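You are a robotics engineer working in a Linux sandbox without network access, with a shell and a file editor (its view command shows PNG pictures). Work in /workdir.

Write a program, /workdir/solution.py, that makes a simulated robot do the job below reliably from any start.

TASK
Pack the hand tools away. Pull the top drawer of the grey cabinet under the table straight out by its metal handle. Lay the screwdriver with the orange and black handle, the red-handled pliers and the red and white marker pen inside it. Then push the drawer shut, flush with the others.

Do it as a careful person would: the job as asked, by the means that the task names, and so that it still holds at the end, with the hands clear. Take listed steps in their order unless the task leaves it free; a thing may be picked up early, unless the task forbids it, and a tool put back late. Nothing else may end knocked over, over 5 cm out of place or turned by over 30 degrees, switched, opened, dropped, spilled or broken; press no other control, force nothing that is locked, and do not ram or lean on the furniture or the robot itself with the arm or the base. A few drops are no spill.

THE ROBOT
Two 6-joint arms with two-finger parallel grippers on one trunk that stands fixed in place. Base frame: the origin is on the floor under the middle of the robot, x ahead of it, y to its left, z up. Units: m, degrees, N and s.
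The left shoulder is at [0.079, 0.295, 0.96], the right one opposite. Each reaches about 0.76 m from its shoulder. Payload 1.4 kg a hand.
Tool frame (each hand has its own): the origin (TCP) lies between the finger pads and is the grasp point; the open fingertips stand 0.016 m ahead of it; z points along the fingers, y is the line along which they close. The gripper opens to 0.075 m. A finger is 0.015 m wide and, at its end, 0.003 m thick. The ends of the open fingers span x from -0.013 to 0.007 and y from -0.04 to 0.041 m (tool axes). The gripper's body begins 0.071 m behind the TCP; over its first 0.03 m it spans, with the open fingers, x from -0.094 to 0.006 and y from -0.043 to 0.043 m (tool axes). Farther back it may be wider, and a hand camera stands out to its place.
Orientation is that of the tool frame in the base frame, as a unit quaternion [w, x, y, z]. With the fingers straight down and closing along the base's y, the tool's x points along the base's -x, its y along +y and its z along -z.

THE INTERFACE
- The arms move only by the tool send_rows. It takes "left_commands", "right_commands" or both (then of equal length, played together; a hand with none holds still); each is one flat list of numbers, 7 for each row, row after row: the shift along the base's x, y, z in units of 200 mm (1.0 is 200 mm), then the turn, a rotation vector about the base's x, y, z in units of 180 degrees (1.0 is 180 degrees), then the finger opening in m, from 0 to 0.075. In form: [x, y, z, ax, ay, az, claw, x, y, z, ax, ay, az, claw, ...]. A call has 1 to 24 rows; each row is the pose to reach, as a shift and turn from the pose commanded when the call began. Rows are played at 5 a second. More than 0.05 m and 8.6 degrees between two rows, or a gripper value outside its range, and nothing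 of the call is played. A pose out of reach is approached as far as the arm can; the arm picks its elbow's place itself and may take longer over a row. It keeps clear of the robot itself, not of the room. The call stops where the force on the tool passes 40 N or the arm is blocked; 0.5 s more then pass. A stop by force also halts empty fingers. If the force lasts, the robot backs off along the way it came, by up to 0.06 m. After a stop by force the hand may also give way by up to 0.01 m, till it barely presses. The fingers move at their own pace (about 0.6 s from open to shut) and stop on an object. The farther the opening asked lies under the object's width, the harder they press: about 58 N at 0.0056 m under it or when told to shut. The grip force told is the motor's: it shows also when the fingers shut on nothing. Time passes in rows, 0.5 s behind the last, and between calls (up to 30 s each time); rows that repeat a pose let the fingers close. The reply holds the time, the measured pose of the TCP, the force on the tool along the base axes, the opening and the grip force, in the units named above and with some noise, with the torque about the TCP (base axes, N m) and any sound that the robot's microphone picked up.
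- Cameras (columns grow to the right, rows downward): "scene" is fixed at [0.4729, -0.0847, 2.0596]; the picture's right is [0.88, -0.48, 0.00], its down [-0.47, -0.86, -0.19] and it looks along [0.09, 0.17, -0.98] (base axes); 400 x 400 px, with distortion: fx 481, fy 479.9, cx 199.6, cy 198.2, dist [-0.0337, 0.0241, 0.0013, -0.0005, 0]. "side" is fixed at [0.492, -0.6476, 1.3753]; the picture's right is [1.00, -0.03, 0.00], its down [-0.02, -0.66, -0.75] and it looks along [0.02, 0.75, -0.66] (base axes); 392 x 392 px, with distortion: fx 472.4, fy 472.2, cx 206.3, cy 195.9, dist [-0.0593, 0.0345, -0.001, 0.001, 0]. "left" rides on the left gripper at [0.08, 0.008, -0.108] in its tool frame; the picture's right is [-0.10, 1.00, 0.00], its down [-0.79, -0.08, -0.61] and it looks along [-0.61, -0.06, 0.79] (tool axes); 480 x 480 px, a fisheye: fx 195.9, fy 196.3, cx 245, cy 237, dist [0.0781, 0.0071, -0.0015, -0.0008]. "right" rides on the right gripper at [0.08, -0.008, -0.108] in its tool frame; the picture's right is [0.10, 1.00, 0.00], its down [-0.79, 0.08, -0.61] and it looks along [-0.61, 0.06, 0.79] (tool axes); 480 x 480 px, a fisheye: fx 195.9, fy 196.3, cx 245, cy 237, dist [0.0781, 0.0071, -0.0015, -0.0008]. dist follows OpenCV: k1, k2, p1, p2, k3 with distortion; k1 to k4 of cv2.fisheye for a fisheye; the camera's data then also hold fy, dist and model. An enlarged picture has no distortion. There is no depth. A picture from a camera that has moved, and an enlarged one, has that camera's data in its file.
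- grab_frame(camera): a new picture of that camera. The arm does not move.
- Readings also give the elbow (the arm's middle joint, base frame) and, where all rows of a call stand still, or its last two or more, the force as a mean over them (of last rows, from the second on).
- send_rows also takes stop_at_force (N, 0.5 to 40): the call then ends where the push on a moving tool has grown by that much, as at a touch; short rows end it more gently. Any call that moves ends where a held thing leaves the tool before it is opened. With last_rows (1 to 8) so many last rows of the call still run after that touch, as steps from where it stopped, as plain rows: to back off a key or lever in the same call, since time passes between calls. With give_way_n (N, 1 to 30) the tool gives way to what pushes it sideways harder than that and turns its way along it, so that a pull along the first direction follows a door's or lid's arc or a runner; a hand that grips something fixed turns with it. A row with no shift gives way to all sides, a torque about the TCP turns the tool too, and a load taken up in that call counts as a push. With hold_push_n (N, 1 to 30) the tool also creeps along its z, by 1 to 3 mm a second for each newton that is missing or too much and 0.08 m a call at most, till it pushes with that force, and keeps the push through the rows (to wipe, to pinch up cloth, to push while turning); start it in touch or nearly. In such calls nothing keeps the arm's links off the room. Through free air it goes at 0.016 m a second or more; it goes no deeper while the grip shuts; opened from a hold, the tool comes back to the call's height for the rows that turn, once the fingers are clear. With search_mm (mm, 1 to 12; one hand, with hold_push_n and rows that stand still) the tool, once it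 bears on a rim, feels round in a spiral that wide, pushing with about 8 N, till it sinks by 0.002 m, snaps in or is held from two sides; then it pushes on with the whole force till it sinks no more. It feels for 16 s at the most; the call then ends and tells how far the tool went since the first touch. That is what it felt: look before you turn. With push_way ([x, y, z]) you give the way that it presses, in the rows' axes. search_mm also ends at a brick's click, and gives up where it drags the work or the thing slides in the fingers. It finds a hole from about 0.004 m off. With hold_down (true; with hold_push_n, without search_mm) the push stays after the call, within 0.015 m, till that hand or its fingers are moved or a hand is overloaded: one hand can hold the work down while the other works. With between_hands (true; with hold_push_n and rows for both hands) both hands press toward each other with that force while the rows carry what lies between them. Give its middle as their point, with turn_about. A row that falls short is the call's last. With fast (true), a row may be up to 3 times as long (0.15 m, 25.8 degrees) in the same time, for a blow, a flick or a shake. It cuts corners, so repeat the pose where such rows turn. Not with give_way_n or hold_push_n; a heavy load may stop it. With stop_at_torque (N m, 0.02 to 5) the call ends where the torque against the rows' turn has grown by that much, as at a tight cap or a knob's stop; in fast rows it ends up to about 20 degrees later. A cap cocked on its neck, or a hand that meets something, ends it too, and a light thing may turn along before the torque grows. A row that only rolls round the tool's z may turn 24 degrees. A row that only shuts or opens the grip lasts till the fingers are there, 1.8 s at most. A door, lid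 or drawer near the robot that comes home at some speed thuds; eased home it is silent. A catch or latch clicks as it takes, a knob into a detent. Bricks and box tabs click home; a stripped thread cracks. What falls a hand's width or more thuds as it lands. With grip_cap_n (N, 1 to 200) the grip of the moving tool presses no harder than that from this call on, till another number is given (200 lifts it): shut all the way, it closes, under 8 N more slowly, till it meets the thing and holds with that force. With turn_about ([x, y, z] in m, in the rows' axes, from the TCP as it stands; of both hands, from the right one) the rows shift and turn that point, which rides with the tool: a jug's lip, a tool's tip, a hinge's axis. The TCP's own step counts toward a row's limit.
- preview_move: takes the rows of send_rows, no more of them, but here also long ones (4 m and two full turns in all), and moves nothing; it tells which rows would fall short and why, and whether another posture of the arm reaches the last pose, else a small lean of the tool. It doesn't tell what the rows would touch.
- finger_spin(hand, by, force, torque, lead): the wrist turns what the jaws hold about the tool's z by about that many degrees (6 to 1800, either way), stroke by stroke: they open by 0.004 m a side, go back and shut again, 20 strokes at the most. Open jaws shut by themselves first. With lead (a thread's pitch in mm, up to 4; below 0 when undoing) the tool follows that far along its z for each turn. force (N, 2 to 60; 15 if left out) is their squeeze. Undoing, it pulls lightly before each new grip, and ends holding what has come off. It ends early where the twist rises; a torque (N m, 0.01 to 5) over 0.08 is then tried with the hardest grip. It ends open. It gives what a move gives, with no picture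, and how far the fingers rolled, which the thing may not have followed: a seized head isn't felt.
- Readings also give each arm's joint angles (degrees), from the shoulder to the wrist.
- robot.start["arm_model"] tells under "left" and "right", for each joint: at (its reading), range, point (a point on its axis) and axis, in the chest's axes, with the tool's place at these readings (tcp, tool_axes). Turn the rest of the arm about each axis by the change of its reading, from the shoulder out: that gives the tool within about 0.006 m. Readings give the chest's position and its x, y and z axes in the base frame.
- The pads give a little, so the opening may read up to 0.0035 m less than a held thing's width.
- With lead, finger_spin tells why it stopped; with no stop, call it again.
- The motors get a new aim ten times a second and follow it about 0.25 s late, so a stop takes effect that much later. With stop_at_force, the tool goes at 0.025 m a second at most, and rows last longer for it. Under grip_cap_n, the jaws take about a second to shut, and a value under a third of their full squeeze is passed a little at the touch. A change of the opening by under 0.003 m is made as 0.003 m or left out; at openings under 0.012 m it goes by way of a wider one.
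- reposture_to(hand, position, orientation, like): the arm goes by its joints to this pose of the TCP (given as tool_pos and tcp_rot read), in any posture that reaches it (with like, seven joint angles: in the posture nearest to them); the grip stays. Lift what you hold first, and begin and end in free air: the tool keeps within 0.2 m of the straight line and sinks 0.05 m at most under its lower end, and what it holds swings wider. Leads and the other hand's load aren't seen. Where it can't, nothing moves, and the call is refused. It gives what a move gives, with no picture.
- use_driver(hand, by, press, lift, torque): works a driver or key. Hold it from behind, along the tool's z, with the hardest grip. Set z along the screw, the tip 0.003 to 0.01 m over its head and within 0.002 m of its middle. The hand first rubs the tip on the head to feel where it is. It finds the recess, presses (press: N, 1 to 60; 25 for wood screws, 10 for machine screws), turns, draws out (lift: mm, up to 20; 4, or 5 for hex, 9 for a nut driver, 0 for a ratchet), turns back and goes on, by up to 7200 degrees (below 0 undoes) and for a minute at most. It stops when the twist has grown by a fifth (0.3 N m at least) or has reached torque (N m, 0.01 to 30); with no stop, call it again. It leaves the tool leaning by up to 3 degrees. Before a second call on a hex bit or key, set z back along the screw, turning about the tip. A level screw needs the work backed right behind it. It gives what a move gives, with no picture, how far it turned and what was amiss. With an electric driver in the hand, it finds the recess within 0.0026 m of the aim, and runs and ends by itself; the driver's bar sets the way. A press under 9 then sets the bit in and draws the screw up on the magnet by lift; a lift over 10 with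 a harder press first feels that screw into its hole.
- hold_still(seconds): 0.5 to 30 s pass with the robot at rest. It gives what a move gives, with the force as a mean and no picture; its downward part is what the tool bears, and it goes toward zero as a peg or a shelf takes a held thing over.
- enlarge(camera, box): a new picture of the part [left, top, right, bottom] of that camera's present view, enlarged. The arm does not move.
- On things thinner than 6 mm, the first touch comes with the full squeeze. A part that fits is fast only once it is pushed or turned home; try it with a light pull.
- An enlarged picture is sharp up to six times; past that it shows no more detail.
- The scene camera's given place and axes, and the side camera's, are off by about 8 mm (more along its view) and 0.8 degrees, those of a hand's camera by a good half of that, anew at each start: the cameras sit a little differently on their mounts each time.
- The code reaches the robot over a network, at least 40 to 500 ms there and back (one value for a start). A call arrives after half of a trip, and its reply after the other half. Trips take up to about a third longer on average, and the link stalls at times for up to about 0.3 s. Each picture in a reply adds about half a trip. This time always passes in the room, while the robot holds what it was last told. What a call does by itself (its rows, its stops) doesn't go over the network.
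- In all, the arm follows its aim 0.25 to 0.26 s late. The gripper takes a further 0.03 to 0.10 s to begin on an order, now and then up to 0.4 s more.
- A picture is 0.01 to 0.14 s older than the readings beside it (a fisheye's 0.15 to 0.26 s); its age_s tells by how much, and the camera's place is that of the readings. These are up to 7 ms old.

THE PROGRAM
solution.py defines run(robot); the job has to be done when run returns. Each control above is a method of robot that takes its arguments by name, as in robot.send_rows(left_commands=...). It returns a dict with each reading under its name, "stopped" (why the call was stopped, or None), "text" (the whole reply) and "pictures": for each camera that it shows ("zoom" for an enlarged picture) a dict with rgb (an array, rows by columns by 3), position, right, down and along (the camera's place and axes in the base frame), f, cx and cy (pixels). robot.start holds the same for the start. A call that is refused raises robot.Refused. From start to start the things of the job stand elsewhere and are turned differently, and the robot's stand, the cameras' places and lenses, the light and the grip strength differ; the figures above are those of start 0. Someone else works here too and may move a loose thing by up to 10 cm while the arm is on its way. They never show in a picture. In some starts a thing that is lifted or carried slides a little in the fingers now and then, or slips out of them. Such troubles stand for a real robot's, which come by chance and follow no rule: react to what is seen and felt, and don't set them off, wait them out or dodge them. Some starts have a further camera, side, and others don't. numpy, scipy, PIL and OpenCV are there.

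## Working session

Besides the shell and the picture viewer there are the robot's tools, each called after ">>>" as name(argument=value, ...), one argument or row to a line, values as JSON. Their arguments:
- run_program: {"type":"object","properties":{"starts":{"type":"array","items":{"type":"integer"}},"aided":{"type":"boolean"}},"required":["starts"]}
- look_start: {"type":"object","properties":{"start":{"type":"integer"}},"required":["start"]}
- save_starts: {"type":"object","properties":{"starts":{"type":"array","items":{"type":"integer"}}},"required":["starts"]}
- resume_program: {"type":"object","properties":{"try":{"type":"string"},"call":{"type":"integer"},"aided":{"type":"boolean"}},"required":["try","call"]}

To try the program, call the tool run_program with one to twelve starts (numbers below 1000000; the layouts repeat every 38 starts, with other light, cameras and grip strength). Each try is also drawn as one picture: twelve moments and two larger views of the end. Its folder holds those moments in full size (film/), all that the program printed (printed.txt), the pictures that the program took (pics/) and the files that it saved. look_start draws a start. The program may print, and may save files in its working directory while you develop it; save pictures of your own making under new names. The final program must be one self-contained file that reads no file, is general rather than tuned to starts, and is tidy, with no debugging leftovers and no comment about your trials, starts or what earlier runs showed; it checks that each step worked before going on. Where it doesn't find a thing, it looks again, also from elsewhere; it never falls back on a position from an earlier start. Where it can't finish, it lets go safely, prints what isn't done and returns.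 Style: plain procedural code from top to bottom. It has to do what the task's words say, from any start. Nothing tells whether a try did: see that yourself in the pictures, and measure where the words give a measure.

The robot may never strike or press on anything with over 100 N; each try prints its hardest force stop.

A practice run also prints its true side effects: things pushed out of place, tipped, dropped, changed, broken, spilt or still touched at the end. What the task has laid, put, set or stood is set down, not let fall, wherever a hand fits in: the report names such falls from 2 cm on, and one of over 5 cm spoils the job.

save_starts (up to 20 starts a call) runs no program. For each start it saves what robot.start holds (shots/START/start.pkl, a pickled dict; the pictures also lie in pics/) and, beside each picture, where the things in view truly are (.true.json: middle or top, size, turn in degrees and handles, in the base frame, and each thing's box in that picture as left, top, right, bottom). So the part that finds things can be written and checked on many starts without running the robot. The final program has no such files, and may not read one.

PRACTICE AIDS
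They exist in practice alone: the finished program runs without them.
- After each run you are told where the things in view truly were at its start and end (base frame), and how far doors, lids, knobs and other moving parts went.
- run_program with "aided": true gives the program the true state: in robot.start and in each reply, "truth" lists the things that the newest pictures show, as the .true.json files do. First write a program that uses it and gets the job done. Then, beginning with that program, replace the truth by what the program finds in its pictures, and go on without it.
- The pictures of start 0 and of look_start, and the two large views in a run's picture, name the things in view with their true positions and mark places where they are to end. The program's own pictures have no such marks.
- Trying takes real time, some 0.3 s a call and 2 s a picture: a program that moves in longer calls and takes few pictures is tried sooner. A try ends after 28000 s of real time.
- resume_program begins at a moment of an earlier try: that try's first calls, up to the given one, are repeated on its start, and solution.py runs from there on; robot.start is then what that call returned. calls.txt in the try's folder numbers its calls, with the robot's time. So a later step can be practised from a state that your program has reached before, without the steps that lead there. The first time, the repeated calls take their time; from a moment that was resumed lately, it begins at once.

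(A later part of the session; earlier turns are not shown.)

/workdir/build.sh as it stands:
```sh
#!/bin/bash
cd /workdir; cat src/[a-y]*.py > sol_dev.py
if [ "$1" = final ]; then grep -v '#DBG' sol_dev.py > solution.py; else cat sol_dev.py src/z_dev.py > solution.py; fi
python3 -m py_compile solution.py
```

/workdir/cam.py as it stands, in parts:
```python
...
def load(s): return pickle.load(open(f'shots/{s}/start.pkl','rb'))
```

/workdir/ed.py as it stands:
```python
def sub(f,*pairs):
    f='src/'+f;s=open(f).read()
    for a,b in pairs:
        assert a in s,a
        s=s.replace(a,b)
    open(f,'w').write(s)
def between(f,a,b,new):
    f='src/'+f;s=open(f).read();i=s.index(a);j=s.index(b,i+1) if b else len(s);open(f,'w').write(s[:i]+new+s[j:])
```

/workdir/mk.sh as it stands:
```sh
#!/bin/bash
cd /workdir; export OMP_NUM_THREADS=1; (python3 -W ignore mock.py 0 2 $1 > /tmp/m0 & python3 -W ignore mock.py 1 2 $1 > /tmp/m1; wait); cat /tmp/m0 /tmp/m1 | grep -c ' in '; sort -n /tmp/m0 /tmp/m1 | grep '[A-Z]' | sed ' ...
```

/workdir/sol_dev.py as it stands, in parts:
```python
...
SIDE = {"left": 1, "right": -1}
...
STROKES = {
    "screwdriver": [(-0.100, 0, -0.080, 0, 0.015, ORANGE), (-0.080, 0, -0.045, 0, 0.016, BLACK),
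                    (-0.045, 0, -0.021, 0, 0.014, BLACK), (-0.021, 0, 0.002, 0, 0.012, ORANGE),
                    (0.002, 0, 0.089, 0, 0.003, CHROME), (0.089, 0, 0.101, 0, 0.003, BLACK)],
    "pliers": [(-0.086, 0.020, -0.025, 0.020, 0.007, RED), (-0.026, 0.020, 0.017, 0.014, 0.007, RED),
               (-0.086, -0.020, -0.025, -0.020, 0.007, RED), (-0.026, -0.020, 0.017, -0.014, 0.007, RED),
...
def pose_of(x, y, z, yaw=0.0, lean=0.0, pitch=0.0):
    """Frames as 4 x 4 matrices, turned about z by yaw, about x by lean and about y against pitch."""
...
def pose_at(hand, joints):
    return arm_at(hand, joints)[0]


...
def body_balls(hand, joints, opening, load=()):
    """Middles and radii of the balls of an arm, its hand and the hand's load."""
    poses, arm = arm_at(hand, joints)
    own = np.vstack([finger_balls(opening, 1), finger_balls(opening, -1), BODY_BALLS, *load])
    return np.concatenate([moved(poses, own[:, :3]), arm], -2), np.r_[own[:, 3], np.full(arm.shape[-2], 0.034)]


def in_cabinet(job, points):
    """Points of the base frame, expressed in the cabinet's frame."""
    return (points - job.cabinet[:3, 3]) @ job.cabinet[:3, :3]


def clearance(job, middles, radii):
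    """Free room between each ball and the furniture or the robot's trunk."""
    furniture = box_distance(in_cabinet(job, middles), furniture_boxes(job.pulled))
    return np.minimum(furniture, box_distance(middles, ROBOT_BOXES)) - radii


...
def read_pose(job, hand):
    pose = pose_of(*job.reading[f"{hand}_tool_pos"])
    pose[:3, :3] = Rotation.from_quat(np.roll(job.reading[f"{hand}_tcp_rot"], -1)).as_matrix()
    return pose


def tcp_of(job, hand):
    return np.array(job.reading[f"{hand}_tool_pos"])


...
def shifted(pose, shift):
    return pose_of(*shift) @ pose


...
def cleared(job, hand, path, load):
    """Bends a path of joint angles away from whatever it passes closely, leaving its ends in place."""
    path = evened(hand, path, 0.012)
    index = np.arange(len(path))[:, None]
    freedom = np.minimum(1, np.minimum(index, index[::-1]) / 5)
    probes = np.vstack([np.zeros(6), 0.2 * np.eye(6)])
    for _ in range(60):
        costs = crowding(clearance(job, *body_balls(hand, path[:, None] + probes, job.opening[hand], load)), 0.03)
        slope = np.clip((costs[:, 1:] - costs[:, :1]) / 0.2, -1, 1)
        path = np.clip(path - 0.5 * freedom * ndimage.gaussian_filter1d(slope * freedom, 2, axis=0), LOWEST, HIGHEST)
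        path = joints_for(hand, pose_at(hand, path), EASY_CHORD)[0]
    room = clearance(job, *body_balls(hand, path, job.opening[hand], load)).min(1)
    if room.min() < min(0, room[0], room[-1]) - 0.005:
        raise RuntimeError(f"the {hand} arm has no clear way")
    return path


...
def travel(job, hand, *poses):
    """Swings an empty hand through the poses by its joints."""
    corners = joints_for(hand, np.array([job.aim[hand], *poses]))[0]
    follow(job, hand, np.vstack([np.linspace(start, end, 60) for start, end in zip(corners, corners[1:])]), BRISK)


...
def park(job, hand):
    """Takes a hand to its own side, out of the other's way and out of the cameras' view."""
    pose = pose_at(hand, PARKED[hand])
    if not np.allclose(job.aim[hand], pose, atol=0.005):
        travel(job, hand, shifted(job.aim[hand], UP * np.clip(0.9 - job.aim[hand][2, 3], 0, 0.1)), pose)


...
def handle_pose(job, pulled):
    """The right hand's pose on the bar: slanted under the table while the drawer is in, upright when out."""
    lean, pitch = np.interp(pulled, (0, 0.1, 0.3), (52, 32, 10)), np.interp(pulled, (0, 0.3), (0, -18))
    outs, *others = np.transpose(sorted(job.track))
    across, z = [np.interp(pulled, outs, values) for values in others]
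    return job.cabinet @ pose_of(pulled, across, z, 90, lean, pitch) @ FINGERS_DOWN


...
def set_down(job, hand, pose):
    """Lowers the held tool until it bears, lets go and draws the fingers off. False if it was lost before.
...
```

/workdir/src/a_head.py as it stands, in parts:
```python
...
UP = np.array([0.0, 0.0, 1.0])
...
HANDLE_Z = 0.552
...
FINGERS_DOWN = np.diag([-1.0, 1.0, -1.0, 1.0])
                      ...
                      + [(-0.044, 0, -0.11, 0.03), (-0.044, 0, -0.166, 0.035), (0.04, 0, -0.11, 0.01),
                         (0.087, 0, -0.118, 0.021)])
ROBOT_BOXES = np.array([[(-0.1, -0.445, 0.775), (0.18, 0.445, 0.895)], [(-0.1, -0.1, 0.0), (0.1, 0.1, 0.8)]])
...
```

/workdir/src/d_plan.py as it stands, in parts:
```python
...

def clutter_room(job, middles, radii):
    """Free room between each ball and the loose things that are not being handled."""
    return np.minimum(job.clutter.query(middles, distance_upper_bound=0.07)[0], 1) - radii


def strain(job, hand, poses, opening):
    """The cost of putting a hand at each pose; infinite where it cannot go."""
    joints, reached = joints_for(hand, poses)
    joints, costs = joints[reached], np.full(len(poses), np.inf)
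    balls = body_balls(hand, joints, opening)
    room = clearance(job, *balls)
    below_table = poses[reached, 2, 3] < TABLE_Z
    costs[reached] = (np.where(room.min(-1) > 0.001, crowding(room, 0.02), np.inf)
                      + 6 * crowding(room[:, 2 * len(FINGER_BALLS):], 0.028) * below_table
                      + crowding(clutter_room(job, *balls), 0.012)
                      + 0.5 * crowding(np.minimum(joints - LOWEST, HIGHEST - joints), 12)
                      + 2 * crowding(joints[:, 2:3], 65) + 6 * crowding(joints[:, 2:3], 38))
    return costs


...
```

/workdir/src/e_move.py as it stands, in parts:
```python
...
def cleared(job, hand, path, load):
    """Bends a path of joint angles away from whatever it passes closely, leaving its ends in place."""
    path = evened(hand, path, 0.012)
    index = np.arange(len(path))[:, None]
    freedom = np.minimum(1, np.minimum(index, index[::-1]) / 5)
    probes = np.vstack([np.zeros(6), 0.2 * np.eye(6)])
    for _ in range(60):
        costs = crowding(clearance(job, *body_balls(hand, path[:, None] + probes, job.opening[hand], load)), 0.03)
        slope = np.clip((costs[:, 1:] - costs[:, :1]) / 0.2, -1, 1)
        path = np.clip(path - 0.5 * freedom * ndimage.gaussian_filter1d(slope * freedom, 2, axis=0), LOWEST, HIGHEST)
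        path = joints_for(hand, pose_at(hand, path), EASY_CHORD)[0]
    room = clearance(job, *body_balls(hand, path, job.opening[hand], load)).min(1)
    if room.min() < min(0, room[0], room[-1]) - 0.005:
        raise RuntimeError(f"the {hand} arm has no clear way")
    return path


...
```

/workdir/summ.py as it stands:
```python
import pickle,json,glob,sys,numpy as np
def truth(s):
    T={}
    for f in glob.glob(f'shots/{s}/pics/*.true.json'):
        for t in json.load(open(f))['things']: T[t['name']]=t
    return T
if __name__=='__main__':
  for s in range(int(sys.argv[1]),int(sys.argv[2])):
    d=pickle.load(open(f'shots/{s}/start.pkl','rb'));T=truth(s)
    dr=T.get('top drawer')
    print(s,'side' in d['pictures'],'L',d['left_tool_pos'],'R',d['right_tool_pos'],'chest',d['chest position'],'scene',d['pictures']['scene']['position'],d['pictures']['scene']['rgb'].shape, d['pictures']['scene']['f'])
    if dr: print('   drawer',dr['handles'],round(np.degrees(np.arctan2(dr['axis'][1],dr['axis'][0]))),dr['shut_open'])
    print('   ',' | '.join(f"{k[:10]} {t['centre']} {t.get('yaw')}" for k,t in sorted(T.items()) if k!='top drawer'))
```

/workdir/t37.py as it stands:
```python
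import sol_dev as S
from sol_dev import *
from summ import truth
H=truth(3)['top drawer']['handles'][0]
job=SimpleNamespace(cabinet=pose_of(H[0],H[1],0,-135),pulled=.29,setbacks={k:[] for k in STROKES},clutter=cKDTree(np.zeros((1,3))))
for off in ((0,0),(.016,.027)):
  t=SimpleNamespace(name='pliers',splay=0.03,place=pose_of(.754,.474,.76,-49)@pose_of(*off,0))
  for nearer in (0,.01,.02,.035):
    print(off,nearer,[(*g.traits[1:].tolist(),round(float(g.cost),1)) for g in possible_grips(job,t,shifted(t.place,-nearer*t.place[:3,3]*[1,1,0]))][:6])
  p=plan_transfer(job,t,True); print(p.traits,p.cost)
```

```bash
cd /workdir && python3 t37.py; ./mk.sh | grep -v JUMP; cat /tmp/m0 /tmp/m1 | sort -n > /tmp/m_after; diff <(cut -c1-200 /tmp/m_before) <(cut -c1-200 /tmp/m_after) | grep '^[<>]' | sort -k2,2n | sed 's/  */ /g' | cut -c1-170 | head -70
```

```text
(0, 0) 0 [(0, 3, 30, 35, 5.8), (0, 2, 30, 40, 5.8), (0, 3, 30, 30, 6.0), (180, 3, -30, -15, 6.0), (180, 3, -30, -20, 6.1), (180, 4, -30, -10, 6.2)]
(0, 0) 0.01 [(180, 3, -30, -10, 5.5), (0, 2, 30, 35, 5.5), (0, 3, 30, 30, 5.5), (180, 3, -30, -15, 5.6), (0, 3, 30, 25, 5.6), (0, 2, 25, 40, 5.6)]
(0, 0) 0.02 [(0, 2, 25, 40, 4.8), (0, 3, 25, 35, 4.9), (180, 3, -25, -20, 4.9), (180, 3, -25, -15, 4.9), (180, 2, -25, -20, 5.1), (0, 2, 25, 35, 5.1)]
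(0, 0) 0.035 [(0, 2, 20, 40, 4.1), (180, 3, -25, -10, 4.4), (180, 3, -20, -20, 4.4), (180, 3, -25, -15, 4.4), (0, 2, 25, 35, 4.4), (0, 3, 20, 35, 4.5)]
[ 1  0  4 30 25] 6.192823770286027
(0.016, 0.027) 0 []
(0.016, 0.027) 0.01 []
(0.016, 0.027) 0.02 [(0, 4, 30, 30, 7.5), (180, 4, -30, -20, 7.9), (0, 4, 30, 35, 7.9), (0, 3, 30, 40, 8.1), (0, 4, 30, 40, 9.4)]
(0.016, 0.027) 0.035 [(0, 3, 30, 35, 5.8), (0, 2, 30, 40, 5.8), (180, 3, -30, -15, 5.9), (0, 3, 30, 30, 6.0), (180, 3, -30, -20, 6.1), (180, 4, -30, -10, 6.1)]
[  1 180   4 -30 -20] 7.877706243867843
37
5 in l2> SELF -0.0 b27 ld/lay_down/carry/follow 
7 in SELF 0.002 b19 seek_on_table/views_of_table/park/travel/follow 
22 NOT 
22 Not done: packing the screwdriver, packing the pliers, packing the marker.
22 The right hand could not be taken away: the right arm has no clear way.
22 The right hand could not be taken away: the right arm has no clear way.
22 The right hand could not be taken away: the right arm has no clear way.
22 The right hand could not be taken away: the right arm has no clear way.
22 The right hand could not be taken away: the right arm has no clear way.
22 The right hand could not be taken away: the right arm has no clear way.
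22 Trouble: the right arm has no clear way.
22 Trouble: the right arm has no clear way.
22 Trouble: the right arm has no clear way.
22 Trouble: the right arm has no clear way.
22 Trouble: the right arm has no clear way.
22 Trouble: the right arm has no clear way.
30 in l3> ROOM -0.005 b19 ld/lay_down/set_down/nudge/reach 
31 in SELF 0.0 b9 pick_up/feel_down/nudge/reach 
37 in SELF -0.003 b19 ld/lay_down/carry/follow 
< 0 in l0(8,-4,-165) l5(10,5,-0) l3(4,0,180) JUMP 22 run/pack_tool/ld/lay_down/carry/follow
> 0 in l0(8,-4,180) l6(12,5,-0) l5(4,1,165) JUMP 20 run/pack_tool/ld/lay_down/carry/follow
< 1 in l0(8,-4,180) l5(12,3,-165) l1> l2(4,5,15) 
> 1 in l0(8,-3,180) l6(12,3,-165) l1> l2(4,5,15) 
< 2 in l0(8,-4,180) l6(12,3,180) l1(4,-1,180) JUMP 16 run/pack_tool/ld/lay_down/carry/follow
> 2 in l0(8,-4,180) l6(12,3,-165) l3(4,5,-165) 
< 3 in l0(8,-4,-165) l6> l1(8,4,180) l1(4,0,180) JUMP 18 run/pack_tool/ld/lay_down/carry/follow
> 3 in l0(8,-4,180) l6> l0(6,2,-15) l2(12,4,150) ROOM -0.01 b19 run/pack_tool/ld/lay_down/set_down/nudge/reach JUMP 22 run/pack_tool/ld/lay_down/carry/follow
< 4 in l0(8,-4,-165) l6(12,2,-165) r6> r2(4,4,15) JUMP 18 run/pack_tool/ld/lay_down/carry/follow
> 4 in l0(8,-4,-165) l5(8,5,180) r8> r1(4,-2,15) JUMP 24 run/pack_tool/ld/lay_down/carry/follow
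< 5 in l0(8,-4,180) l2(12,4,-0) l2(4,0,-15) SELF 0.0 b27 run/pack_tool/ld/lay_down/carry/follow JUMP 21 run/pack_tool/ld/lay_down/carry/follow
> 5 in l0(8,-3,180) l2(12,4,15) l2> l1(16,1,15) SELF -0.0 b27 run/pack_tool/ld/lay_down/carry/follow 
< 6 in l0> r1(6,-3,-150) l4> r2(6,5,180) r2(12,-4,30) JUMP 22 run/pack_tool/ld/lay_down/carry/follow
> 6 in l0> r1(6,3,150) l4> r2(6,-5,180) r1> r1(18,0,-75) JUMP 22 run/pack_tool/ld/lay_down/carry/follow
< 7 in l0(8,-4,180) l2(10,4,-0) l0(6,-1,-0) 
> 7 in l0(8,-4,180) l2(10,4,-0) l0(6,-1,-0) SELF 0.002 b19 run/pack_tool/seek_on_table/views_of_table/park/travel/follow 
< 8 in l0(8,-4,-165) l3(8,4,180) r2(4,-2,-165) JUMP 19 run/pack_tool/ld/lay_down/carry/follow
> 8 in l0(8,-4,-165) l3(8,4,180) r2(4,-2,-165) 
< 9 in l1(8,-3,-165) l5> r1(8,3,-0) l0> r1(14,-5,-165) JUMP 17 run/pack_tool/ld/lay_down/carry/follow
> 9 in l1(8,-3,-165) l5> l1(6,4,180) l0> r2(16,-5,15) JUMP 17 run/pack_tool/ld/lay_down/carry/follow
< 10 in r1(8,4,165) l3> r1(6,-3,180) l0> r1(4,2,-15) JUMP 17 run/pack_tool/ld/lay_down/carry/follow
> 10 in r1(6,3,150) l3> r2(6,-5,180) r3(18,0,120) 
< 11 in l1(8,-3,-165) l3(14,5,15) l2> r1(4,2,-165) JUMP 17 run/pack_tool/ld/lay_down/carry/follow
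> 11 in l1(8,-3,-165) l4(14,5,15) l3(2,0,-75) JUMP 20 run/pack_tool/ld/lay_down/carry/follow
< 12 in l1(8,-3,-165) l3(12,5,180) r1(4,1,180) 
> 12 in l1(8,-3,-165) l2> r1(6,3,-0) r1(14,-5,-165) JUMP 19 run/pack_tool/ld/lay_down/carry/follow
< 13 in l0(8,-4,-165) l2(12,4,-0) l1(4,-2,15) 
> 13 in l0(8,-4,-165) l2(12,4,15) l1(4,-2,15) 
< 14 in l0> r1(6,-3,-150) l3> r2(6,5,180) r1(18,0,-105) JUMP 20 run/pack_tool/ld/lay_down/carry/follow
> 14 in l0> r1(6,3,150) l3> r2(6,-5,180) r2(18,0,-75) 
< 15 in l0> r1(6,-3,-150) l6> r2(6,5,180) l1> r2(18,1,45) OVER 0.087 marker JUMP 19 run/pack_tool/ld/lay_down/carry/follow
> 15 in l0> r1(6,3,150) l6> r2(6,-5,-0) l1> r1(18,0,-75) JUMP 22 run/pack_tool/ld/lay_down/carry/follow
< 17 in l2(12,-2,-0) l4(14,5,15) l1> r1(4,2,-165) SELF -0.001 b19 run/pack_tool/pick_up/nudge/reach JUMP 20 run/pack_tool/ld/lay_down/carry/follow
> 17 in l0> l1(8,-3,-165) l5(12,5,-0) l1> r1(4,-1,15) JUMP 24 run/pack_tool/ld/lay_down/carry/follow
< 18 in l0(8,-4,-165) l3(14,5,15) l3> l1(4,-2,15) JUMP 24 run/pack_tool/ld/lay_down/carry/follow
> 18 in l0(8,-4,-165) l3(14,5,15) l3> l1(4,-2,15) JUMP 18 run/pack_tool/ld/lay_down/carry/follow
< 19 in l0(8,-4,180) l3(6,2,-15) l2(14,5,-15) JUMP 18 run/pack_tool/ld/lay_down/carry/follow
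> 19 in l0(8,-4,180) l3(6,2,-15) l2(14,5,-15) 
< 20 in l0(8,-4,180) l2(12,4,15) l1(14,0,-165) 
> 20 in l0(8,-4,180) l2(14,4,15) l1(14,0,-165) 
< 22 in l0(8,4,180) l1(6,-3,-0) l1(14,-1,165) SELF 0.001 b19 run/pack_tool/ld/lay_down/travel/follow JUMP 19 run/pack_tool/ld/lay_down/carry/follow
> 22 NOT 
> 22 Not done: packing the screwdriver, packing the pliers, packing the marker.
> 22 The right hand could not be taken away: the right arm has no clear way.
> 22 The right hand could not be taken away: the right arm has no clear way.
> 22 The right hand could not be taken away: the right arm has no clear way.
> 22 The right hand could not be taken away: the right arm has no clear way.
> 22 The right hand could not be taken away: the right arm has no clear way.
> 22 The right hand could not be taken away: the right arm has no clear way.
> 22 Trouble: the right arm has no clear way.
> 22 Trouble: the right arm has no clear way.
> 22 Trouble: the right arm has no clear way.
> 22 Trouble: the right arm has no clear way.
> 22 Trouble: the right arm has no clear way.
> 22 Trouble: the right arm has no clear way.
< 23 in l0(8,-3,180) l2(12,4,15) l3> r2(16,1,15) JUMP 25 run/pack_tool/ld/lay_down/carry/follow
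> 23 in l0(8,-3,180) l2(14,4,15) l3> r1(4,1,15) JUMP 16 run/pack_tool/ld/lay_down/carry/follow
< 24 in l0(8,-4,-165) l4(12,5,15) l3(4,-2,-165) JUMP 19 run/pack_tool/ld/lay_down/carry/follow
> 24 in l0(8,-4,-165) l4(12,5,15) l3(4,-2,-165) JUMP 22 run/pack_tool/ld/lay_down/carry/follow
< 25 in l0(8,-4,180) l6(12,3,180) l1(6,-1,-0) 
> 25 in l0(8,-4,180) l6(12,3,-165) l3(4,5,-165) 
< 26 in l0(8,-4,-165) l4> r1(6,3,180) l4> l1(4,-1,180) JUMP 23 run/pack_tool/ld/lay_down/carry/follow
> 26 in l0(8,-4,-165) l5> r1(6,3,180) l4> l1(4,-1,180) JUMP 21 run/pack_tool/ld/lay_down/carry/follow
< 27 in l0(8,-4,180) l3(10,4,180) l2(4,1,-15) JUMP 19 run/pack_tool/ld/lay_down/carry/follow
> 27 in l0(8,-4,180) l3(10,4,180) l3(4,1,-15) JUMP 17 run/pack_tool/ld/lay_down/carry/follow
< 28 in l0(8,-3,180) l3(12,5,180) l1(4,0,180) 
> 28 in l0(8,-3,180) l3(12,5,180) l2(4,2,165) 
< 29 in l0(8,-4,180) l4(12,5,15) l4(0,0,75) JUMP 20 run/pack_tool/ld/lay_down/carry/follow
> 29 in l0(8,-4,180) l4(14,5,15) l4(0,0,75) 
< 30 in l0(8,-4,180) l4(6,4,165) l2(4,0,165) JUMP 21 run/pack_tool/ld/lay_down/carry/follow
```

```bash
cd /workdir && cat mock.py | head -90
```

```text
"""kinematic mock with truth perception"""
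import sys,time,pickle,traceback
import sol_dev as S
from sol_dev import *
from summ import truth
N={'screwdriver':'cross screwdriver','pliers':'pliers','marker':'marker pen'}
class Refused(Exception): pass
class Mock:
    Refused=Refused
    def __init__(s,n,rng=None):
        s.start=pickle.load(open(f'shots/{n}/start.pkl','rb'));T=truth(n);H=T['top drawer']['handles'][0]
        s.cab=pose_of(H[0],H[1],0,-135);s.P={k:pose_of(*T[N[k]]['centre'][:2],TABLE_Z,T[N[k]]['yaw']) for k in N}
        if rng:
            for k in N:
                while True:
                    p=shifted(s.P[k],[*rng.uniform(-.07,.07,2),0])@pose_of(0,0,0,rng.uniform(-180,180) if k!='pliers' else rng.uniform(-30,30))
                    if (np.linalg.inv(s.cab)@p)[0,3]<-0.04 and np.hypot(p[0,3]-.06,p[1,3]-.3)<0.715 and p[0,3]>0.19: break
                s.P[k]=p
        s.r=dict(s.start);s.r['stopped']=None;s.r['text']=''
        s.pose={h:read_pose(SimpleNamespace(reading=s.r),h) for h in SIDE};s.held={};s.pulled=0.;s.worst=(1,'');s.calls=0;s.rows=0;s.self=(1,'');s.over=(0,'');s.jump=(0,'')
    def hold_still(s,seconds): return dict(s.r)
    def grab_frame(s,camera): return dict(pictures=s.start['pictures'])
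    def enlarge(s,camera,box): return dict(pictures=dict(zoom=s.start['pictures'][camera]))
    def send_rows(s,left_commands=None,right_commands=None,**kw):
        h='left' if left_commands else 'right';rows=np.reshape(left_commands or right_commands,(-1,7));assert len(rows)<=24
        s.calls+=1;s.rows+=len(rows)
        d=np.diff(np.vstack([np.zeros(7),rows]),axis=0)
        assert np.linalg.norm(d[:,:3],axis=1).max()*.2<0.05 and np.linalg.norm(d[:,3:6],axis=1).max()*180<8.6,(np.linalg.norm(d[:,:3],axis=1).max()*.2,np.linalg.norm(d[:,3:6],axis=1).max()*180)
        p0=s.pose[h];where='/'.join(f.name for f in traceback.extract_stack()[2:-2])
        for row in rows:
            p=shifted(p0,row[:3]*.2);p[:3,:3]=Rotation.from_rotvec(row[3:6]*np.pi).as_matrix()@p0[:3,:3]
            s.jump=max(s.jump,(round(abs(joints_for(h,p)[0]-joints_for(h,s.pose[h])[0]).max()),where));s.pose[h]=p
            L=np.linalg.inv(s.cab)@p;g=row[6]
            push='shut_drawer' in where
            if push and L[2,3]<.61:
                tip=moved(L,[(0,0,.016)])[0,0]+HANDLE_OUT;s.pulled=max(0,min(s.pulled,tip-.006));p=shifted(p,s.cab[:3,0]*max(0,-tip))
            if g==0 and h not in s.held and not push and 'park' not in where:
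                if np.linalg.norm(L[:3,3]-[s.pulled,0,HANDLE_Z])<0.02: s.held[h]=('bar',None)
                for k in N:
                    if np.linalg.norm(moved(s.P[k],tool_balls(k)[:,:3])-p[:3,3],axis=1).min()<0.04: s.held[h]=(k,None)
            if g>0 and h in s.held:
                k=s.held.pop(h)[0]
                if k in N: P=s.P[k];s.P[k]=pose_of(*P[:3,3],np.degrees(np.arctan2(P[1,0],P[0,0])))
            if h in s.held: g={'bar':.012,'marker':.018,'pliers':.015,'screwdriver':.03}[s.held[h][0]]
            if h in s.held and s.held[h][0]=='pliers' and abs((np.linalg.inv(s.P['pliers'])@p)[1,3])<.008: g=.048
            floor=TABLE_Z if L[0,3]<TABLE_LIP and L[2,3]>0.7 else DRAWER_FLOOR_Z
            low=moved(p,[(x,y*g/2,.016) for x in(-.005,.006) for y in(-1,1)])[:,2].min()
            p=shifted(p,UP*max(0,floor-low));load=[]
            if h in s.held:
                k,rel=s.held[h]
                if k=='bar':
                    s.pulled=float(np.clip(L[0,3],0,.315));p=shifted(p,s.cab[:3,0]*(s.pulled-L[0,3]))
                else:
                    if rel is None or low<floor: rel=np.linalg.inv(p)@shifted(s.P[k],UP*(floor-s.P[k][2,3]));s.held[h]=(k,rel)
                    s.P[k]=p@rel;b=tool_balls(k);b[:,:3]=moved(rel,b[:,:3]);b[:,3]-=0.004;load=[b]
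                    c=(np.linalg.inv(s.cab)@s.P[k])[:3,3]
                    if c[0]>0: s.over=max(s.over,(round(max(abs(c[1]),c[0]-s.pulled+0.16),3),k))
            q,ok=joints_for(h,p);m,r=body_balls(h,q,g,load)
            c=box_distance(moved(np.linalg.inv(s.cab),m),furniture_boxes(s.pulled))-r
            s.worst=min(s.worst,(round(c.min(),3),f'b{c.argmin()} '+where));c=box_distance(m,ROBOT_BOXES)-r
            s.self=min(s.self,(round(c.min(),3),f'b{c.argmin()} '+where))
        s.r[h+'_tool_pos']=p[:3,3].tolist();s.r[h+'_tcp_rot']=np.roll(Rotation.from_matrix(p[:3,:3]).as_quat(),1).tolist();s.r[h+'_finger_gap']=g;s.r[h+'_force']=[0,0,700*max(0,floor-low)]
        return dict(s.r)
PL=[];_ld=S.lay_down
def ld(job,tool,p):
    G=np.linalg.inv(job.cabinet)@p.goal;PL.append(f'{p.hand[0]}{p.cost:.0f}'+('>' if G[2,3]>.7 else f'({G[0,3]*100:.0f},{G[1,3]*100:.0f},{np.degrees(np.arctan2(G[1,0],G[0,0])):.0f})'));return _ld(job,tool,p)
S.lay_down=ld
def one(n,rng=None):
    m=Mock(n,rng)
    S.find_table_edge=lambda pic:(0.6,45.,-m.cab[:3,3]@m.cab[:3,0]-TABLE_LIP+(rng.uniform(-.035,.035) if rng else 0))
    S.find_cabinet=lambda *a:(m.cab,0.8);S.find_drawer=lambda *a:0.
    S.find_tool=lambda pic,name,near,*a,**k:SimpleNamespace(name=name,place=m.P[name],splay=0,score=0.8*(abs(m.P[name][2,3]-near[2,3])<0.05))
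    def nc(job,pic,tool):
        job.table_things=np.vstack([moved(m.P[k],np.insert(tool_pattern(k,WOOD,0.004,0)[0],2,.012,axis=1)) for k in N if k!=tool.name])
    S.print=lambda t:None if 'three' in t else print(n,t)
    S.note_clutter=nc;t=time.time();err=''
    try: S.run(m)
    except Exception as e: err=repr(e)+'/'.join(f.name for f in traceback.extract_tb(e.__traceback__)[2:])
    err+=' '.join(PL);PL.clear()
    f=lambda w:f'{w[0]} {w[1]}'
    print(n,'in' if all(p[2,3]<.6 for p in m.P.values()) else 'NOT',round(m.pulled,3) or '',err,'ROOM '+f(m.worst) if m.worst[0]<-0.0025 else '','SELF '+f(m.self) if m.self[0]<0.005 else '','OVER '+f(m.over) if m.over[0]>0.07 else '','JUMP '+f(m.jump) if m.jump[0]>15 else '',flush=True)
if __name__=='__main__':
    rng=np.random.default_rng(int(sys.argv[3])) if len(sys.argv)>3 else None
    for n in range(int(sys.argv[1]),38,int(sys.argv[2])): one(n,rng)
```

```bash
cd /workdir && python3 - <<'E'
from ed import *
sub('a_head.py',("(0.087, 0, -0.118, 0.021)])","(0.084, 0, -0.114, 0.016)])"))
E
./build.sh; cat > t40.py <<'E'
import sol_dev as S
from sol_dev import *
from summ import truth
import inspect,sys
src=inspect.getsource(S.cleared).replace('''    if room.min() <''','''    R.append((round(room.min(),3),round(room[0],3),round(room[-1],3),int(room.argmin()),len(room),int(clearance(job, *body_balls(hand, path, job.opening[hand], load)).min(0).argmin())))
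    if 0 and room.min() <''')
S.R=R=[];exec(src,S.__dict__)
def play(job,hand,path,step,**k): job.aim[hand]=pose_at(hand,path[-1]);return True
S.play=play
rng=np.random.default_rng(0)
for n in range(int(sys.argv[1]),38,2):
    H=truth(n)['top drawer']['handles'][0];W={}
    for k in range(5):
        job=SimpleNamespace(cabinet=pose_of(H[0],H[1],0,-135)@pose_of(*rng.normal(0,.008,2),0,rng.normal(0,1.)),pulled=rng.uniform(.29,.32),opening={'right':.04},track=[(0,0,HANDLE_Z)],aim={})
        job.aim['right']=handle_pose(job,.32)@pose_of(0,0,-.045)
        park(job,'right');W.setdefault('park',[]).append(R[-1])
        job.opening['right']=.075
        for out, z, yaw in ((0.08, 0.78, 180), (0.1, 0.7, 215)):
            travel(job, "right", job.cabinet @ pose_of(out, 0, z, yaw, 0, 10) @ FINGERS_DOWN);W.setdefault('seek',[]).append(R[-1])
        if k%2: park(job,'right');W.setdefault('park2',[]).append(R[-1])
        aside = job.cabinet[:3, 1];job.opening['right']=0
        p=shifted(handle_pose(job, .3), (*0.07 * aside[:2], .03))
        travel(job, "right", shifted(p, 0.08 * aside + 0.04 * UP));W.setdefault('shut',[]).append(R[-1])
    bad={k:min(v) for k,v in W.items() if min(v)[0]<0.012}
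    if bad: print(n,np.round(H[:2],2),str(bad).replace('np.float64',''),flush=True)
E
export OMP_NUM_THREADS=1; python3 t40.py 0 & python3 t40.py 1; wait
```

```text
1 [0.47 0.02] {'seek': ((-0.001), (0.056), (-0.001), 7, 8, 11), 'park2': ((-0.001), (-0.001), (0.164), 0, 79, 11)}
0 [0.51 0.06] {'seek': ((-0.001), (0.056), (-0.001), 7, 8, 11), 'park2': ((-0.001), (-0.001), (0.164), 0, 85, 11)}
2 [0.47 0.02] {'seek': ((-0.001), (0.056), (-0.001), 7, 8, 11), 'park2': ((-0.001), (-0.001), (0.164), 0, 78, 11)}
3 [0.51 0.06] {'seek': ((-0.001), (0.056), (-0.001), 7, 8, 11), 'park2': ((-0.001), (-0.001), (0.164), 0, 84, 11)}
4 [0.54 0.02] {'seek': ((-0.001), (0.056), (-0.001), 7, 8, 11), 'park2': ((-0.001), (-0.001), (0.164), 0, 82, 11)}
5 [0.47 0.02] {'seek': ((-0.001), (0.056), (-0.001), 7, 8, 11), 'park2': ((-0.001), (-0.001), (0.164), 0, 79, 11)}
6 [ 0.54 -0.05] {'seek': ((-0.001), (0.056), (-0.001), 7, 8, 11), 'park2': ((-0.001), (-0.001), (0.164), 0, 74, 11)}
7 [0.44 0.06] {'park': ((0.003), (0.022), (0.164), 4, 67, 19), 'seek': ((-0.001), (0.056), (-0.001), 7, 8, 11), 'park2': ((-0.001), (-0.001), (0.164), 0, 82, 11)}
8 [ 0.51 -0.01] {'seek': ((-0.001), (0.056), (-0.001), 7, 8, 11), 'park2': ((-0.001), (-0.001), (0.164), 0, 77, 11)}
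9 [ 0.47 -0.05] {'seek': ((-0.001), (0.056), (-0.001), 7, 8, 11), 'park2': ((-0.001), (-0.001), (0.164), 0, 72, 11)}
10 [ 0.54 -0.05] {'seek': ((-0.001), (0.056), (-0.001), 7, 8, 11), 'park2': ((-0.001), (-0.001), (0.164), 0, 75, 11)}
11 [ 0.47 -0.05] {'seek': ((-0.001), (0.056), (-0.001), 7, 8, 11), 'park2': ((-0.001), (-0.001), (0.164), 0, 71, 11)}
12 [ 0.47 -0.05] {'seek': ((-0.001), (0.056), (-0.001), 7, 8, 11), 'park2': ((-0.001), (-0.001), (0.164), 0, 71, 11)}
13 [0.47 0.02] {'seek': ((-0.001), (0.056), (-0.001), 7, 8, 11), 'park2': ((-0.001), (-0.001), (0.164), 0, 78, 11)}
14 [ 0.54 -0.05] {'seek': ((-0.001), (0.056), (-0.001), 7, 8, 11), 'park2': ((-0.001), (-0.001), (0.164), 0, 75, 11)}
15 [ 0.54 -0.05] {'seek': ((-0.001), (0.056), (-0.001), 7, 8, 11), 'park2': ((-0.001), (-0.001), (0.164), 0, 75, 11)}
16 [ 0.47 -0.05] {'seek': ((-0.001), (0.056), (-0.001), 7, 8, 11), 'park2': ((-0.001), (-0.001), (0.164), 0, 70, 11)}
17 [ 0.47 -0.05] {'seek': ((-0.001), (0.056), (-0.001), 7, 8, 11), 'park2': ((-0.001), (-0.001), (0.164), 0, 70, 11)}
18 [0.47 0.02] {'seek': ((-0.001), (0.056), (-0.001), 7, 8, 11), 'park2': ((-0.001), (-0.001), (0.164), 0, 78, 11)}
19 [0.51 0.06] {'seek': ((-0.001), (0.056), (-0.001), 7, 8, 11), 'park2': ((-0.001), (-0.001), (0.164), 0, 84, 11)}
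20 [0.47 0.02] {'seek': ((-0.001), (0.056), (-0.001), 7, 8, 11), 'park2': ((-0.001), (-0.001), (0.164), 0, 79, 11)}
21 [0.47 0.02] {'seek': ((-0.001), (0.056), (-0.001), 7, 8, 11), 'park2': ((-0.001), (-0.001), (0.164), 0, 79, 11)}
23 [ 0.47 -0.05] {'seek': ((-0.001), (0.056), (-0.001), 7, 8, 11), 'park2': ((-0.001), (-0.001), (0.164), 0, 70, 11)}
22 [0.4  0.09] {'park': ((-0.004), (-0.004), (0.164), 0, 74, 28), 'seek': ((-0.001), (0.056), (-0.001), 7, 8, 11), 'park2': ((-0.001), (-0.001), (0.164), 0, 84, 11)}
25 [0.47 0.02] {'seek': ((-0.001), (0.056), (-0.001), 7, 8, 11), 'park2': ((-0.001), (-0.001), (0.164), 0, 78, 11)}
24 [0.47 0.02] {'seek': ((-0.001), (0.056), (-0.001), 7, 8, 11), 'park2': ((-0.001), (-0.001), (0.164), 0, 78, 11)}
26 [ 0.51 -0.01] {'seek': ((-0.001), (0.056), (-0.001), 7, 8, 11), 'park2': ((-0.001), (-0.001), (0.164), 0, 77, 11)}
27 [0.51 0.06] {'seek': ((-0.001), (0.056), (-0.001), 7, 8, 11), 'park2': ((-0.001), (-0.001), (0.164), 0, 85, 11)}
28 [ 0.47 -0.05] {'seek': ((-0.001), (0.056), (-0.001), 7, 8, 11), 'park2': ((-0.001), (-0.001), (0.164), 0, 71, 11)}
29 [0.47 0.09] {'seek': ((-0.001), (0.056), (-0.001), 7, 8, 11), 'park2': ((-0.001), (-0.001), (0.164), 0, 87, 11)}
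30 [0.51 0.06] {'seek': ((-0.001), (0.056), (-0.001), 7, 8, 11), 'park2': ((-0.001), (-0.001), (0.164), 0, 85, 11)}
31 [0.47 0.02] {'seek': ((-0.001), (0.056), (-0.001), 7, 8, 11), 'park2': ((-0.001), (-0.001), (0.164), 0, 79, 11)}
32 [0.47 0.02] {'seek': ((-0.001), (0.056), (-0.001), 7, 8, 11), 'park2': ((-0.001), (-0.001), (0.164), 0, 79, 11)}
33 [0.47 0.09] {'seek': ((-0.001), (0.056), (-0.001), 7, 8, 11), 'park2': ((-0.001), (-0.001), (0.164), 0, 88, 11)}
34 [0.47 0.02] {'seek': ((-0.001), (0.056), (-0.001), 7, 8, 11), 'park2': ((-0.001), (-0.001), (0.164), 0, 78, 11)}
35 [ 0.47 -0.05] {'seek': ((-0.001), (0.056), (-0.001), 7, 8, 11), 'park2': ((-0.001), (-0.001), (0.164), 0, 70, 11)}
36 [0.47 0.09] {'seek': ((-0.001), (0.056), (-0.001), 7, 8, 11), 'park2': ((-0.001), (-0.001), (0.164), 0, 87, 11)}
37 [0.4  0.02] {'park': ((0.004), (0.025), (0.164), 4, 63, 19), 'seek': ((-0.001), (0.056), (-0.001), 7, 8, 11), 'park2': ((-0.001), (-0.001), (0.164), 0, 77, 11)}
```

```bash
cd /workdir && python3 - <<'E'
from ed import *
sub('f_job.py',("(0.1, 0.7, 215)","(0.14, 0.7, 215)"))
sub('e_move.py',("room[-1]) - 0.005:","room[-1]) - 0.01:"))
sub('d_plan.py',('''    """The cost of putting a hand at each pose; infinite where it cannot go."""''','''    """The cost of lowering a hand to each pose; infinite where it cannot go."""'''),
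("""    balls = body_balls(hand, joints, opening)
    room = clearance(job, *balls)
""","""    middles, radii = body_balls(hand, joints, opening)
    room = np.minimum(clearance(job, middles, radii), clearance(job, middles + 0.04 * UP, radii))
"""),("clutter_room(job, *balls)","clutter_room(job, middles, radii)"))
E
./build.sh; ./mk.sh | grep -v JUMP; cat /tmp/m0 /tmp/m1 | sort -n > /tmp/m_after; f(){ sed 's/  */ /g;s/ [A-Z][A-Z][A-Z][A-Z] .*//' $1; }; join <(f /tmp/m_before|sort) <(f /tmp/m_after|sort) | sort -n | sed 's/ in / | /g'
```

```text
38
5 in SELF -0.0 b27 ld/lay_down/carry/follow 
22 in SELF 0.001 b19 ld/lay_down/travel/follow 
31 in SELF 0.0 b9 pick_up/feel_down/nudge/reach 
0 | l0(8,-4,-165) l5(10,5,-0) l3(4,0,180) | l0(8,-4,180) l6(8,5,-0) l5(4,0,180)
1 | l0(8,-4,180) l5(12,3,-165) l1> l2(4,5,15) | l0(8,-3,180) l6(12,3,-165) l1> l2(4,5,15)
2 | l0(8,-4,180) l6(12,3,180) l1(4,-1,180) | l0(8,-4,180) l6(12,3,180) l1(4,-1,180)
3 | l0(8,-4,-165) l6> l1(8,4,180) l1(4,0,180) | l0(8,-4,180) l6> l1(8,3,180) l1(4,-1,180)
4 | l0(8,-4,-165) l6(12,2,-165) r6> r2(4,4,15) | l0(8,-4,-165) l6(12,2,-165) r8> r3(4,4,15)
5 | l0(8,-4,180) l2(12,4,-0) l2(4,0,-15) | l0(8,-4,180) l2(12,4,-0) l2(4,0,-15)
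6 | l0> r1(6,-3,-150) l4> r2(6,5,180) r2(12,-4,30) | l0> r1(6,-3,-150) l4> r2(6,5,180) r2(18,0,-105)
7 | l0(8,-4,180) l2(10,4,-0) l0(6,-1,-0) | l0(8,-4,180) l1(12,4,-0) l0(6,-1,-0)
8 | l0(8,-4,-165) l3(8,4,180) r2(4,-2,-165) | l0(8,-4,-165) l3(8,4,180) r2(4,-2,-165)
9 | l1(8,-3,-165) l5> r1(8,3,-0) l0> r1(14,-5,-165) | l1(8,-3,-165) l5> r1(6,2,-165) l0> r2(16,-5,15)
10 | r1(8,4,165) l3> r1(6,-3,180) l0> r1(4,2,-15) | r1(6,-3,-150) l3> r2(6,5,180) r3(18,0,60)
11 | l1(8,-3,-165) l3(14,5,15) l2> r1(4,2,-165) | l1(8,-3,-165) l3(14,5,15) l3(2,0,-75)
12 | l1(8,-3,-165) l3(12,5,180) r1(4,1,180) | l1(8,-3,-165) l3(12,5,180) r1(4,1,180)
13 | l0(8,-4,-165) l2(12,4,-0) l1(4,-2,15) | l0(8,-4,-165) l2(12,4,15) l1(4,-2,15)
14 | l0> r1(6,-3,-150) l3> r2(6,5,180) r1(18,0,-105) | l0> r1(6,-3,-150) l3> r2(6,5,180) r1(18,0,-105)
15 | l0> r1(6,-3,-150) l6> r2(6,5,180) l1> r2(18,1,45) | l0> r1(6,-3,-150) l6> r2(6,5,-0) l1> r1(18,0,-105)
16 | l0(8,-3,180) l3(6,4,-0) l1(14,1,15) | l0(8,-3,180) l3(6,4,-0) l1(14,1,15)
17 | l2(12,-2,-0) l4(14,5,15) l1> r1(4,2,-165) | l0> l1(8,-3,-165) l5(12,5,-0) l1> r1(4,-1,15)
18 | l0(8,-4,-165) l3(14,5,15) l3> l1(4,-2,15) | l0(8,-4,-165) l3(14,5,15) l3> l1(4,-2,15)
19 | l0(8,-4,180) l3(6,2,-15) l2(14,5,-15) | l0(8,-4,180) l3(6,2,-15) l2(14,5,-15)
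20 | l0(8,-4,180) l2(12,4,15) l1(14,0,-165) | l0(8,-4,180) l2(12,4,15) l1(14,0,-165)
21 | l0(8,-4,-165) l3(6,4,180) l1(4,-2,-165) | l0(8,-4,-165) l3(6,4,180) l1(4,-2,-165)
22 | l0(8,4,180) l1(6,-3,-0) l1(14,-1,165) | l0(8,4,180) l1(6,-3,-0) l1(14,-1,165)
23 | l0(8,-3,180) l2(12,4,15) l3> r2(16,1,15) | l0(8,-3,180) l2(12,4,15) l3> r1(16,1,15)
24 | l0(8,-4,-165) l4(12,5,15) l3(4,-2,-165) | l0(8,-4,-165) l4(14,5,15) l4(-0,0,-120)
25 | l0(8,-4,180) l6(12,3,180) l1(6,-1,-0) | l0(8,-4,180) l6(12,3,-165) l3(4,5,-165)
26 | l0(8,-4,-165) l4> r1(6,3,180) l4> l1(4,-1,180) | l0(8,-4,-165) l5(14,5,15) l4> r1(4,-2,-165)
27 | l0(8,-4,180) l3(10,4,180) l2(4,1,-15) | l0(8,-4,180) l2(12,4,180) l3(4,1,-15)
28 | l0(8,-3,180) l3(12,5,180) l1(4,0,180) | l0(8,-3,180) l3(12,5,180) l2(4,2,165)
29 | l0(8,-4,180) l4(12,5,15) l4(0,0,75) | l0(8,-4,180) l4(14,5,15) l4(0,0,60)
30 | l0(8,-4,180) l4(6,4,165) l2(4,0,165) | l0(8,-4,180) l5(6,4,165) l2(4,0,165)
31 | l2(8,-4,180) l2(6,3,180) l1(6,-1,-0) | l2(8,-4,180) l2(6,3,180) l1(6,-1,-0)
32 | l0(8,-4,-165) l2(6,4,180) l3(4,0,180) | l0(8,-4,-165) l2(6,4,180) l2(4,0,180)
33 | l0(8,-4,180) l3(6,3,-0) l0(18,1,120) | l0(8,-4,180) l3(6,3,-0) l0(18,1,120)
34 | l0(8,-4,180) l2(8,4,180) l1(4,-1,180) | l0(8,-4,180) l2(8,4,180) l1(6,-1,-0)
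35 | l1(8,-3,-165) l2(6,4,180) r1(16,-5,15) | l1(8,-3,-165) l2(6,4,180) r1(16,-5,15)
36 | l0(8,-4,180) l1(6,2,-0) l2(18,1,-60) | l0(8,-4,180) l1(6,2,-0) l2(18,1,-60)
37 | l0(8,4,180) l1(6,-3,-0) l2(14,0,165) | l0(8,4,180) l1(6,-3,-0) l2(14,0,165)
```

```bash
cd /workdir && python3 - <<'E'
import pickle
d=pickle.load(open('runs/024_start117/p167_left.pkl','rb'))
s=open('sol_dev.py').read()
s+='''
_fd=feel_down
def feel_down(job,hand,*a):
    r=_fd(job,hand,*a);print('fd',round(r,3),in_cabinet(job,tcp_of(job,hand)).round(3),job.reading['left_force']);return r
def run(robot):
    job = SimpleNamespace(robot=robot, reading=robot.start, cabinet=np.array(%r)@pose_of(0,.016,0),
                          pulled=%r, packed={}, setbacks={name: [] for name in STROKES},
                          opening=dict.fromkeys(SIDE, 0.0), mount=dict.fromkeys(SIDE, (np.zeros(3), 0.42)))
    job.aim = {hand: read_pose(job, hand) for hand in SIDE}
    job.aim['left']=shifted(job.aim['left'],(.014,.018,-.030))
    job.aim['left'][:3,:3]=Rotation.from_rotvec([-2,0,1],degrees=True).as_matrix()@job.aim['left'][:3,:3]
    print(set_down(job,'left',shifted(job.aim['left'],-0.04*UP)))
'''%(d['cabinet'].tolist(),float(d['pulled']))
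open('solution.py','w').write(s)
E
```

```text
(no output)
```

>>> resume_program(
  try="024_start117",
  call=168,
)

```text
start 117: the program ran to its end; ended at 332 s after 22 calls; force stops 1, the hardest at 40 N; side effects: none; picture: runs/028_start117/film.png
truly, at the start (base frame, m): top drawer middle [0.621, 0.168, 0.537], slid to 0.0 (shut 0.0, open 0.315); cross screwdriver middle [0.395, 0.364, 0.775], turned -35.0 degrees; pliers middle [0.754, 0.474, 0.768], turned -49.0 degrees; marker pen middle [0.607, 0.147, 0.769], turned -14.0 degrees; parts brush middle [0.594, 0.438, 0.768], turned -37.0 degrees
truly, at the end (base frame, m): top drawer middle [0.412, -0.041, 0.537], slid to 0.2951 (shut 0.0, open 0.315); cross screwdriver middle [0.419, 0.047, 0.531], turned 47.0 degrees; top drawer inside top [0.464, 0.011, 0.516], turned -45.0 degrees; pliers middle [0.459, -0.023, 0.523], turned -136.0 degrees; marker pen middle [0.607, 0.147, 0.769], turned -14.0 degrees; second drawer middle [0.621, 0.168, 0.441], slid to 0.0 (shut 0.0, open 0.315); third drawer middle [0.621, 0.168, 0.345], slid to 0.0 (shut 0.0, open 0.315); fourth drawer middle [0.621, 0.168, 0.249], slid to 0.0 (shut 0.0, open 0.315)
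truly, parts that move: top drawer slides from 0 (shut) to 315 (open) mm: 0 at the start, 0 to 295.1 on the way, 295.1 at the end; parts box lid turns from 0 (shut) to 172 (open) degrees: 6.8 at the start, 6.8 to 6.8 on the way, 6.8 at the end; second drawer slides from 0 (shut) to 315 (open) mm: 0 at the start, 0 to 0 on the way, 0 at the end; third drawer slides from 0 (shut) to 315 (open) mm: 0 at the start, 0 to 0 on the way, 0 at the end; fourth drawer slides from 0 (shut) to 315 (open) mm: 0 at the start, 0 to 0 on the way, 0 at the end; armature tester button slides from 0 (shut) to 3 (open) mm: -0 at the start, -0 to -0 on the way, -0 at the end; cleaner start button slides from 0 (shut) to 3 (open) mm: -0 at the start, -0 to -0 on the way, -0 at the end; cleaner lid turns from 0 (shut) to 100 (open) degrees: -0 at the start, -0 to -0 on the way, -0 at the end
fd 0.059 [0.073 0.014 0.592] [-24.8, -9.0, 13.6]
fd 0.057 [0.08  0.019 0.59 ] [-12.2, -10.4, 9.1]
fd 0.005 [0.081 0.02  0.538] [-5.6, 6.4, 7.1]
True
```

```bash
cd /workdir && ./build.sh && tail -3 solution.py
```

```text
    try: _run(spy)
    except Exception: _log(_tb.format_exc()); print(_tb.format_exc()[-400:])
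    _log('cpu', round(_tm.process_time() - t), 'calls', _D.n)
```

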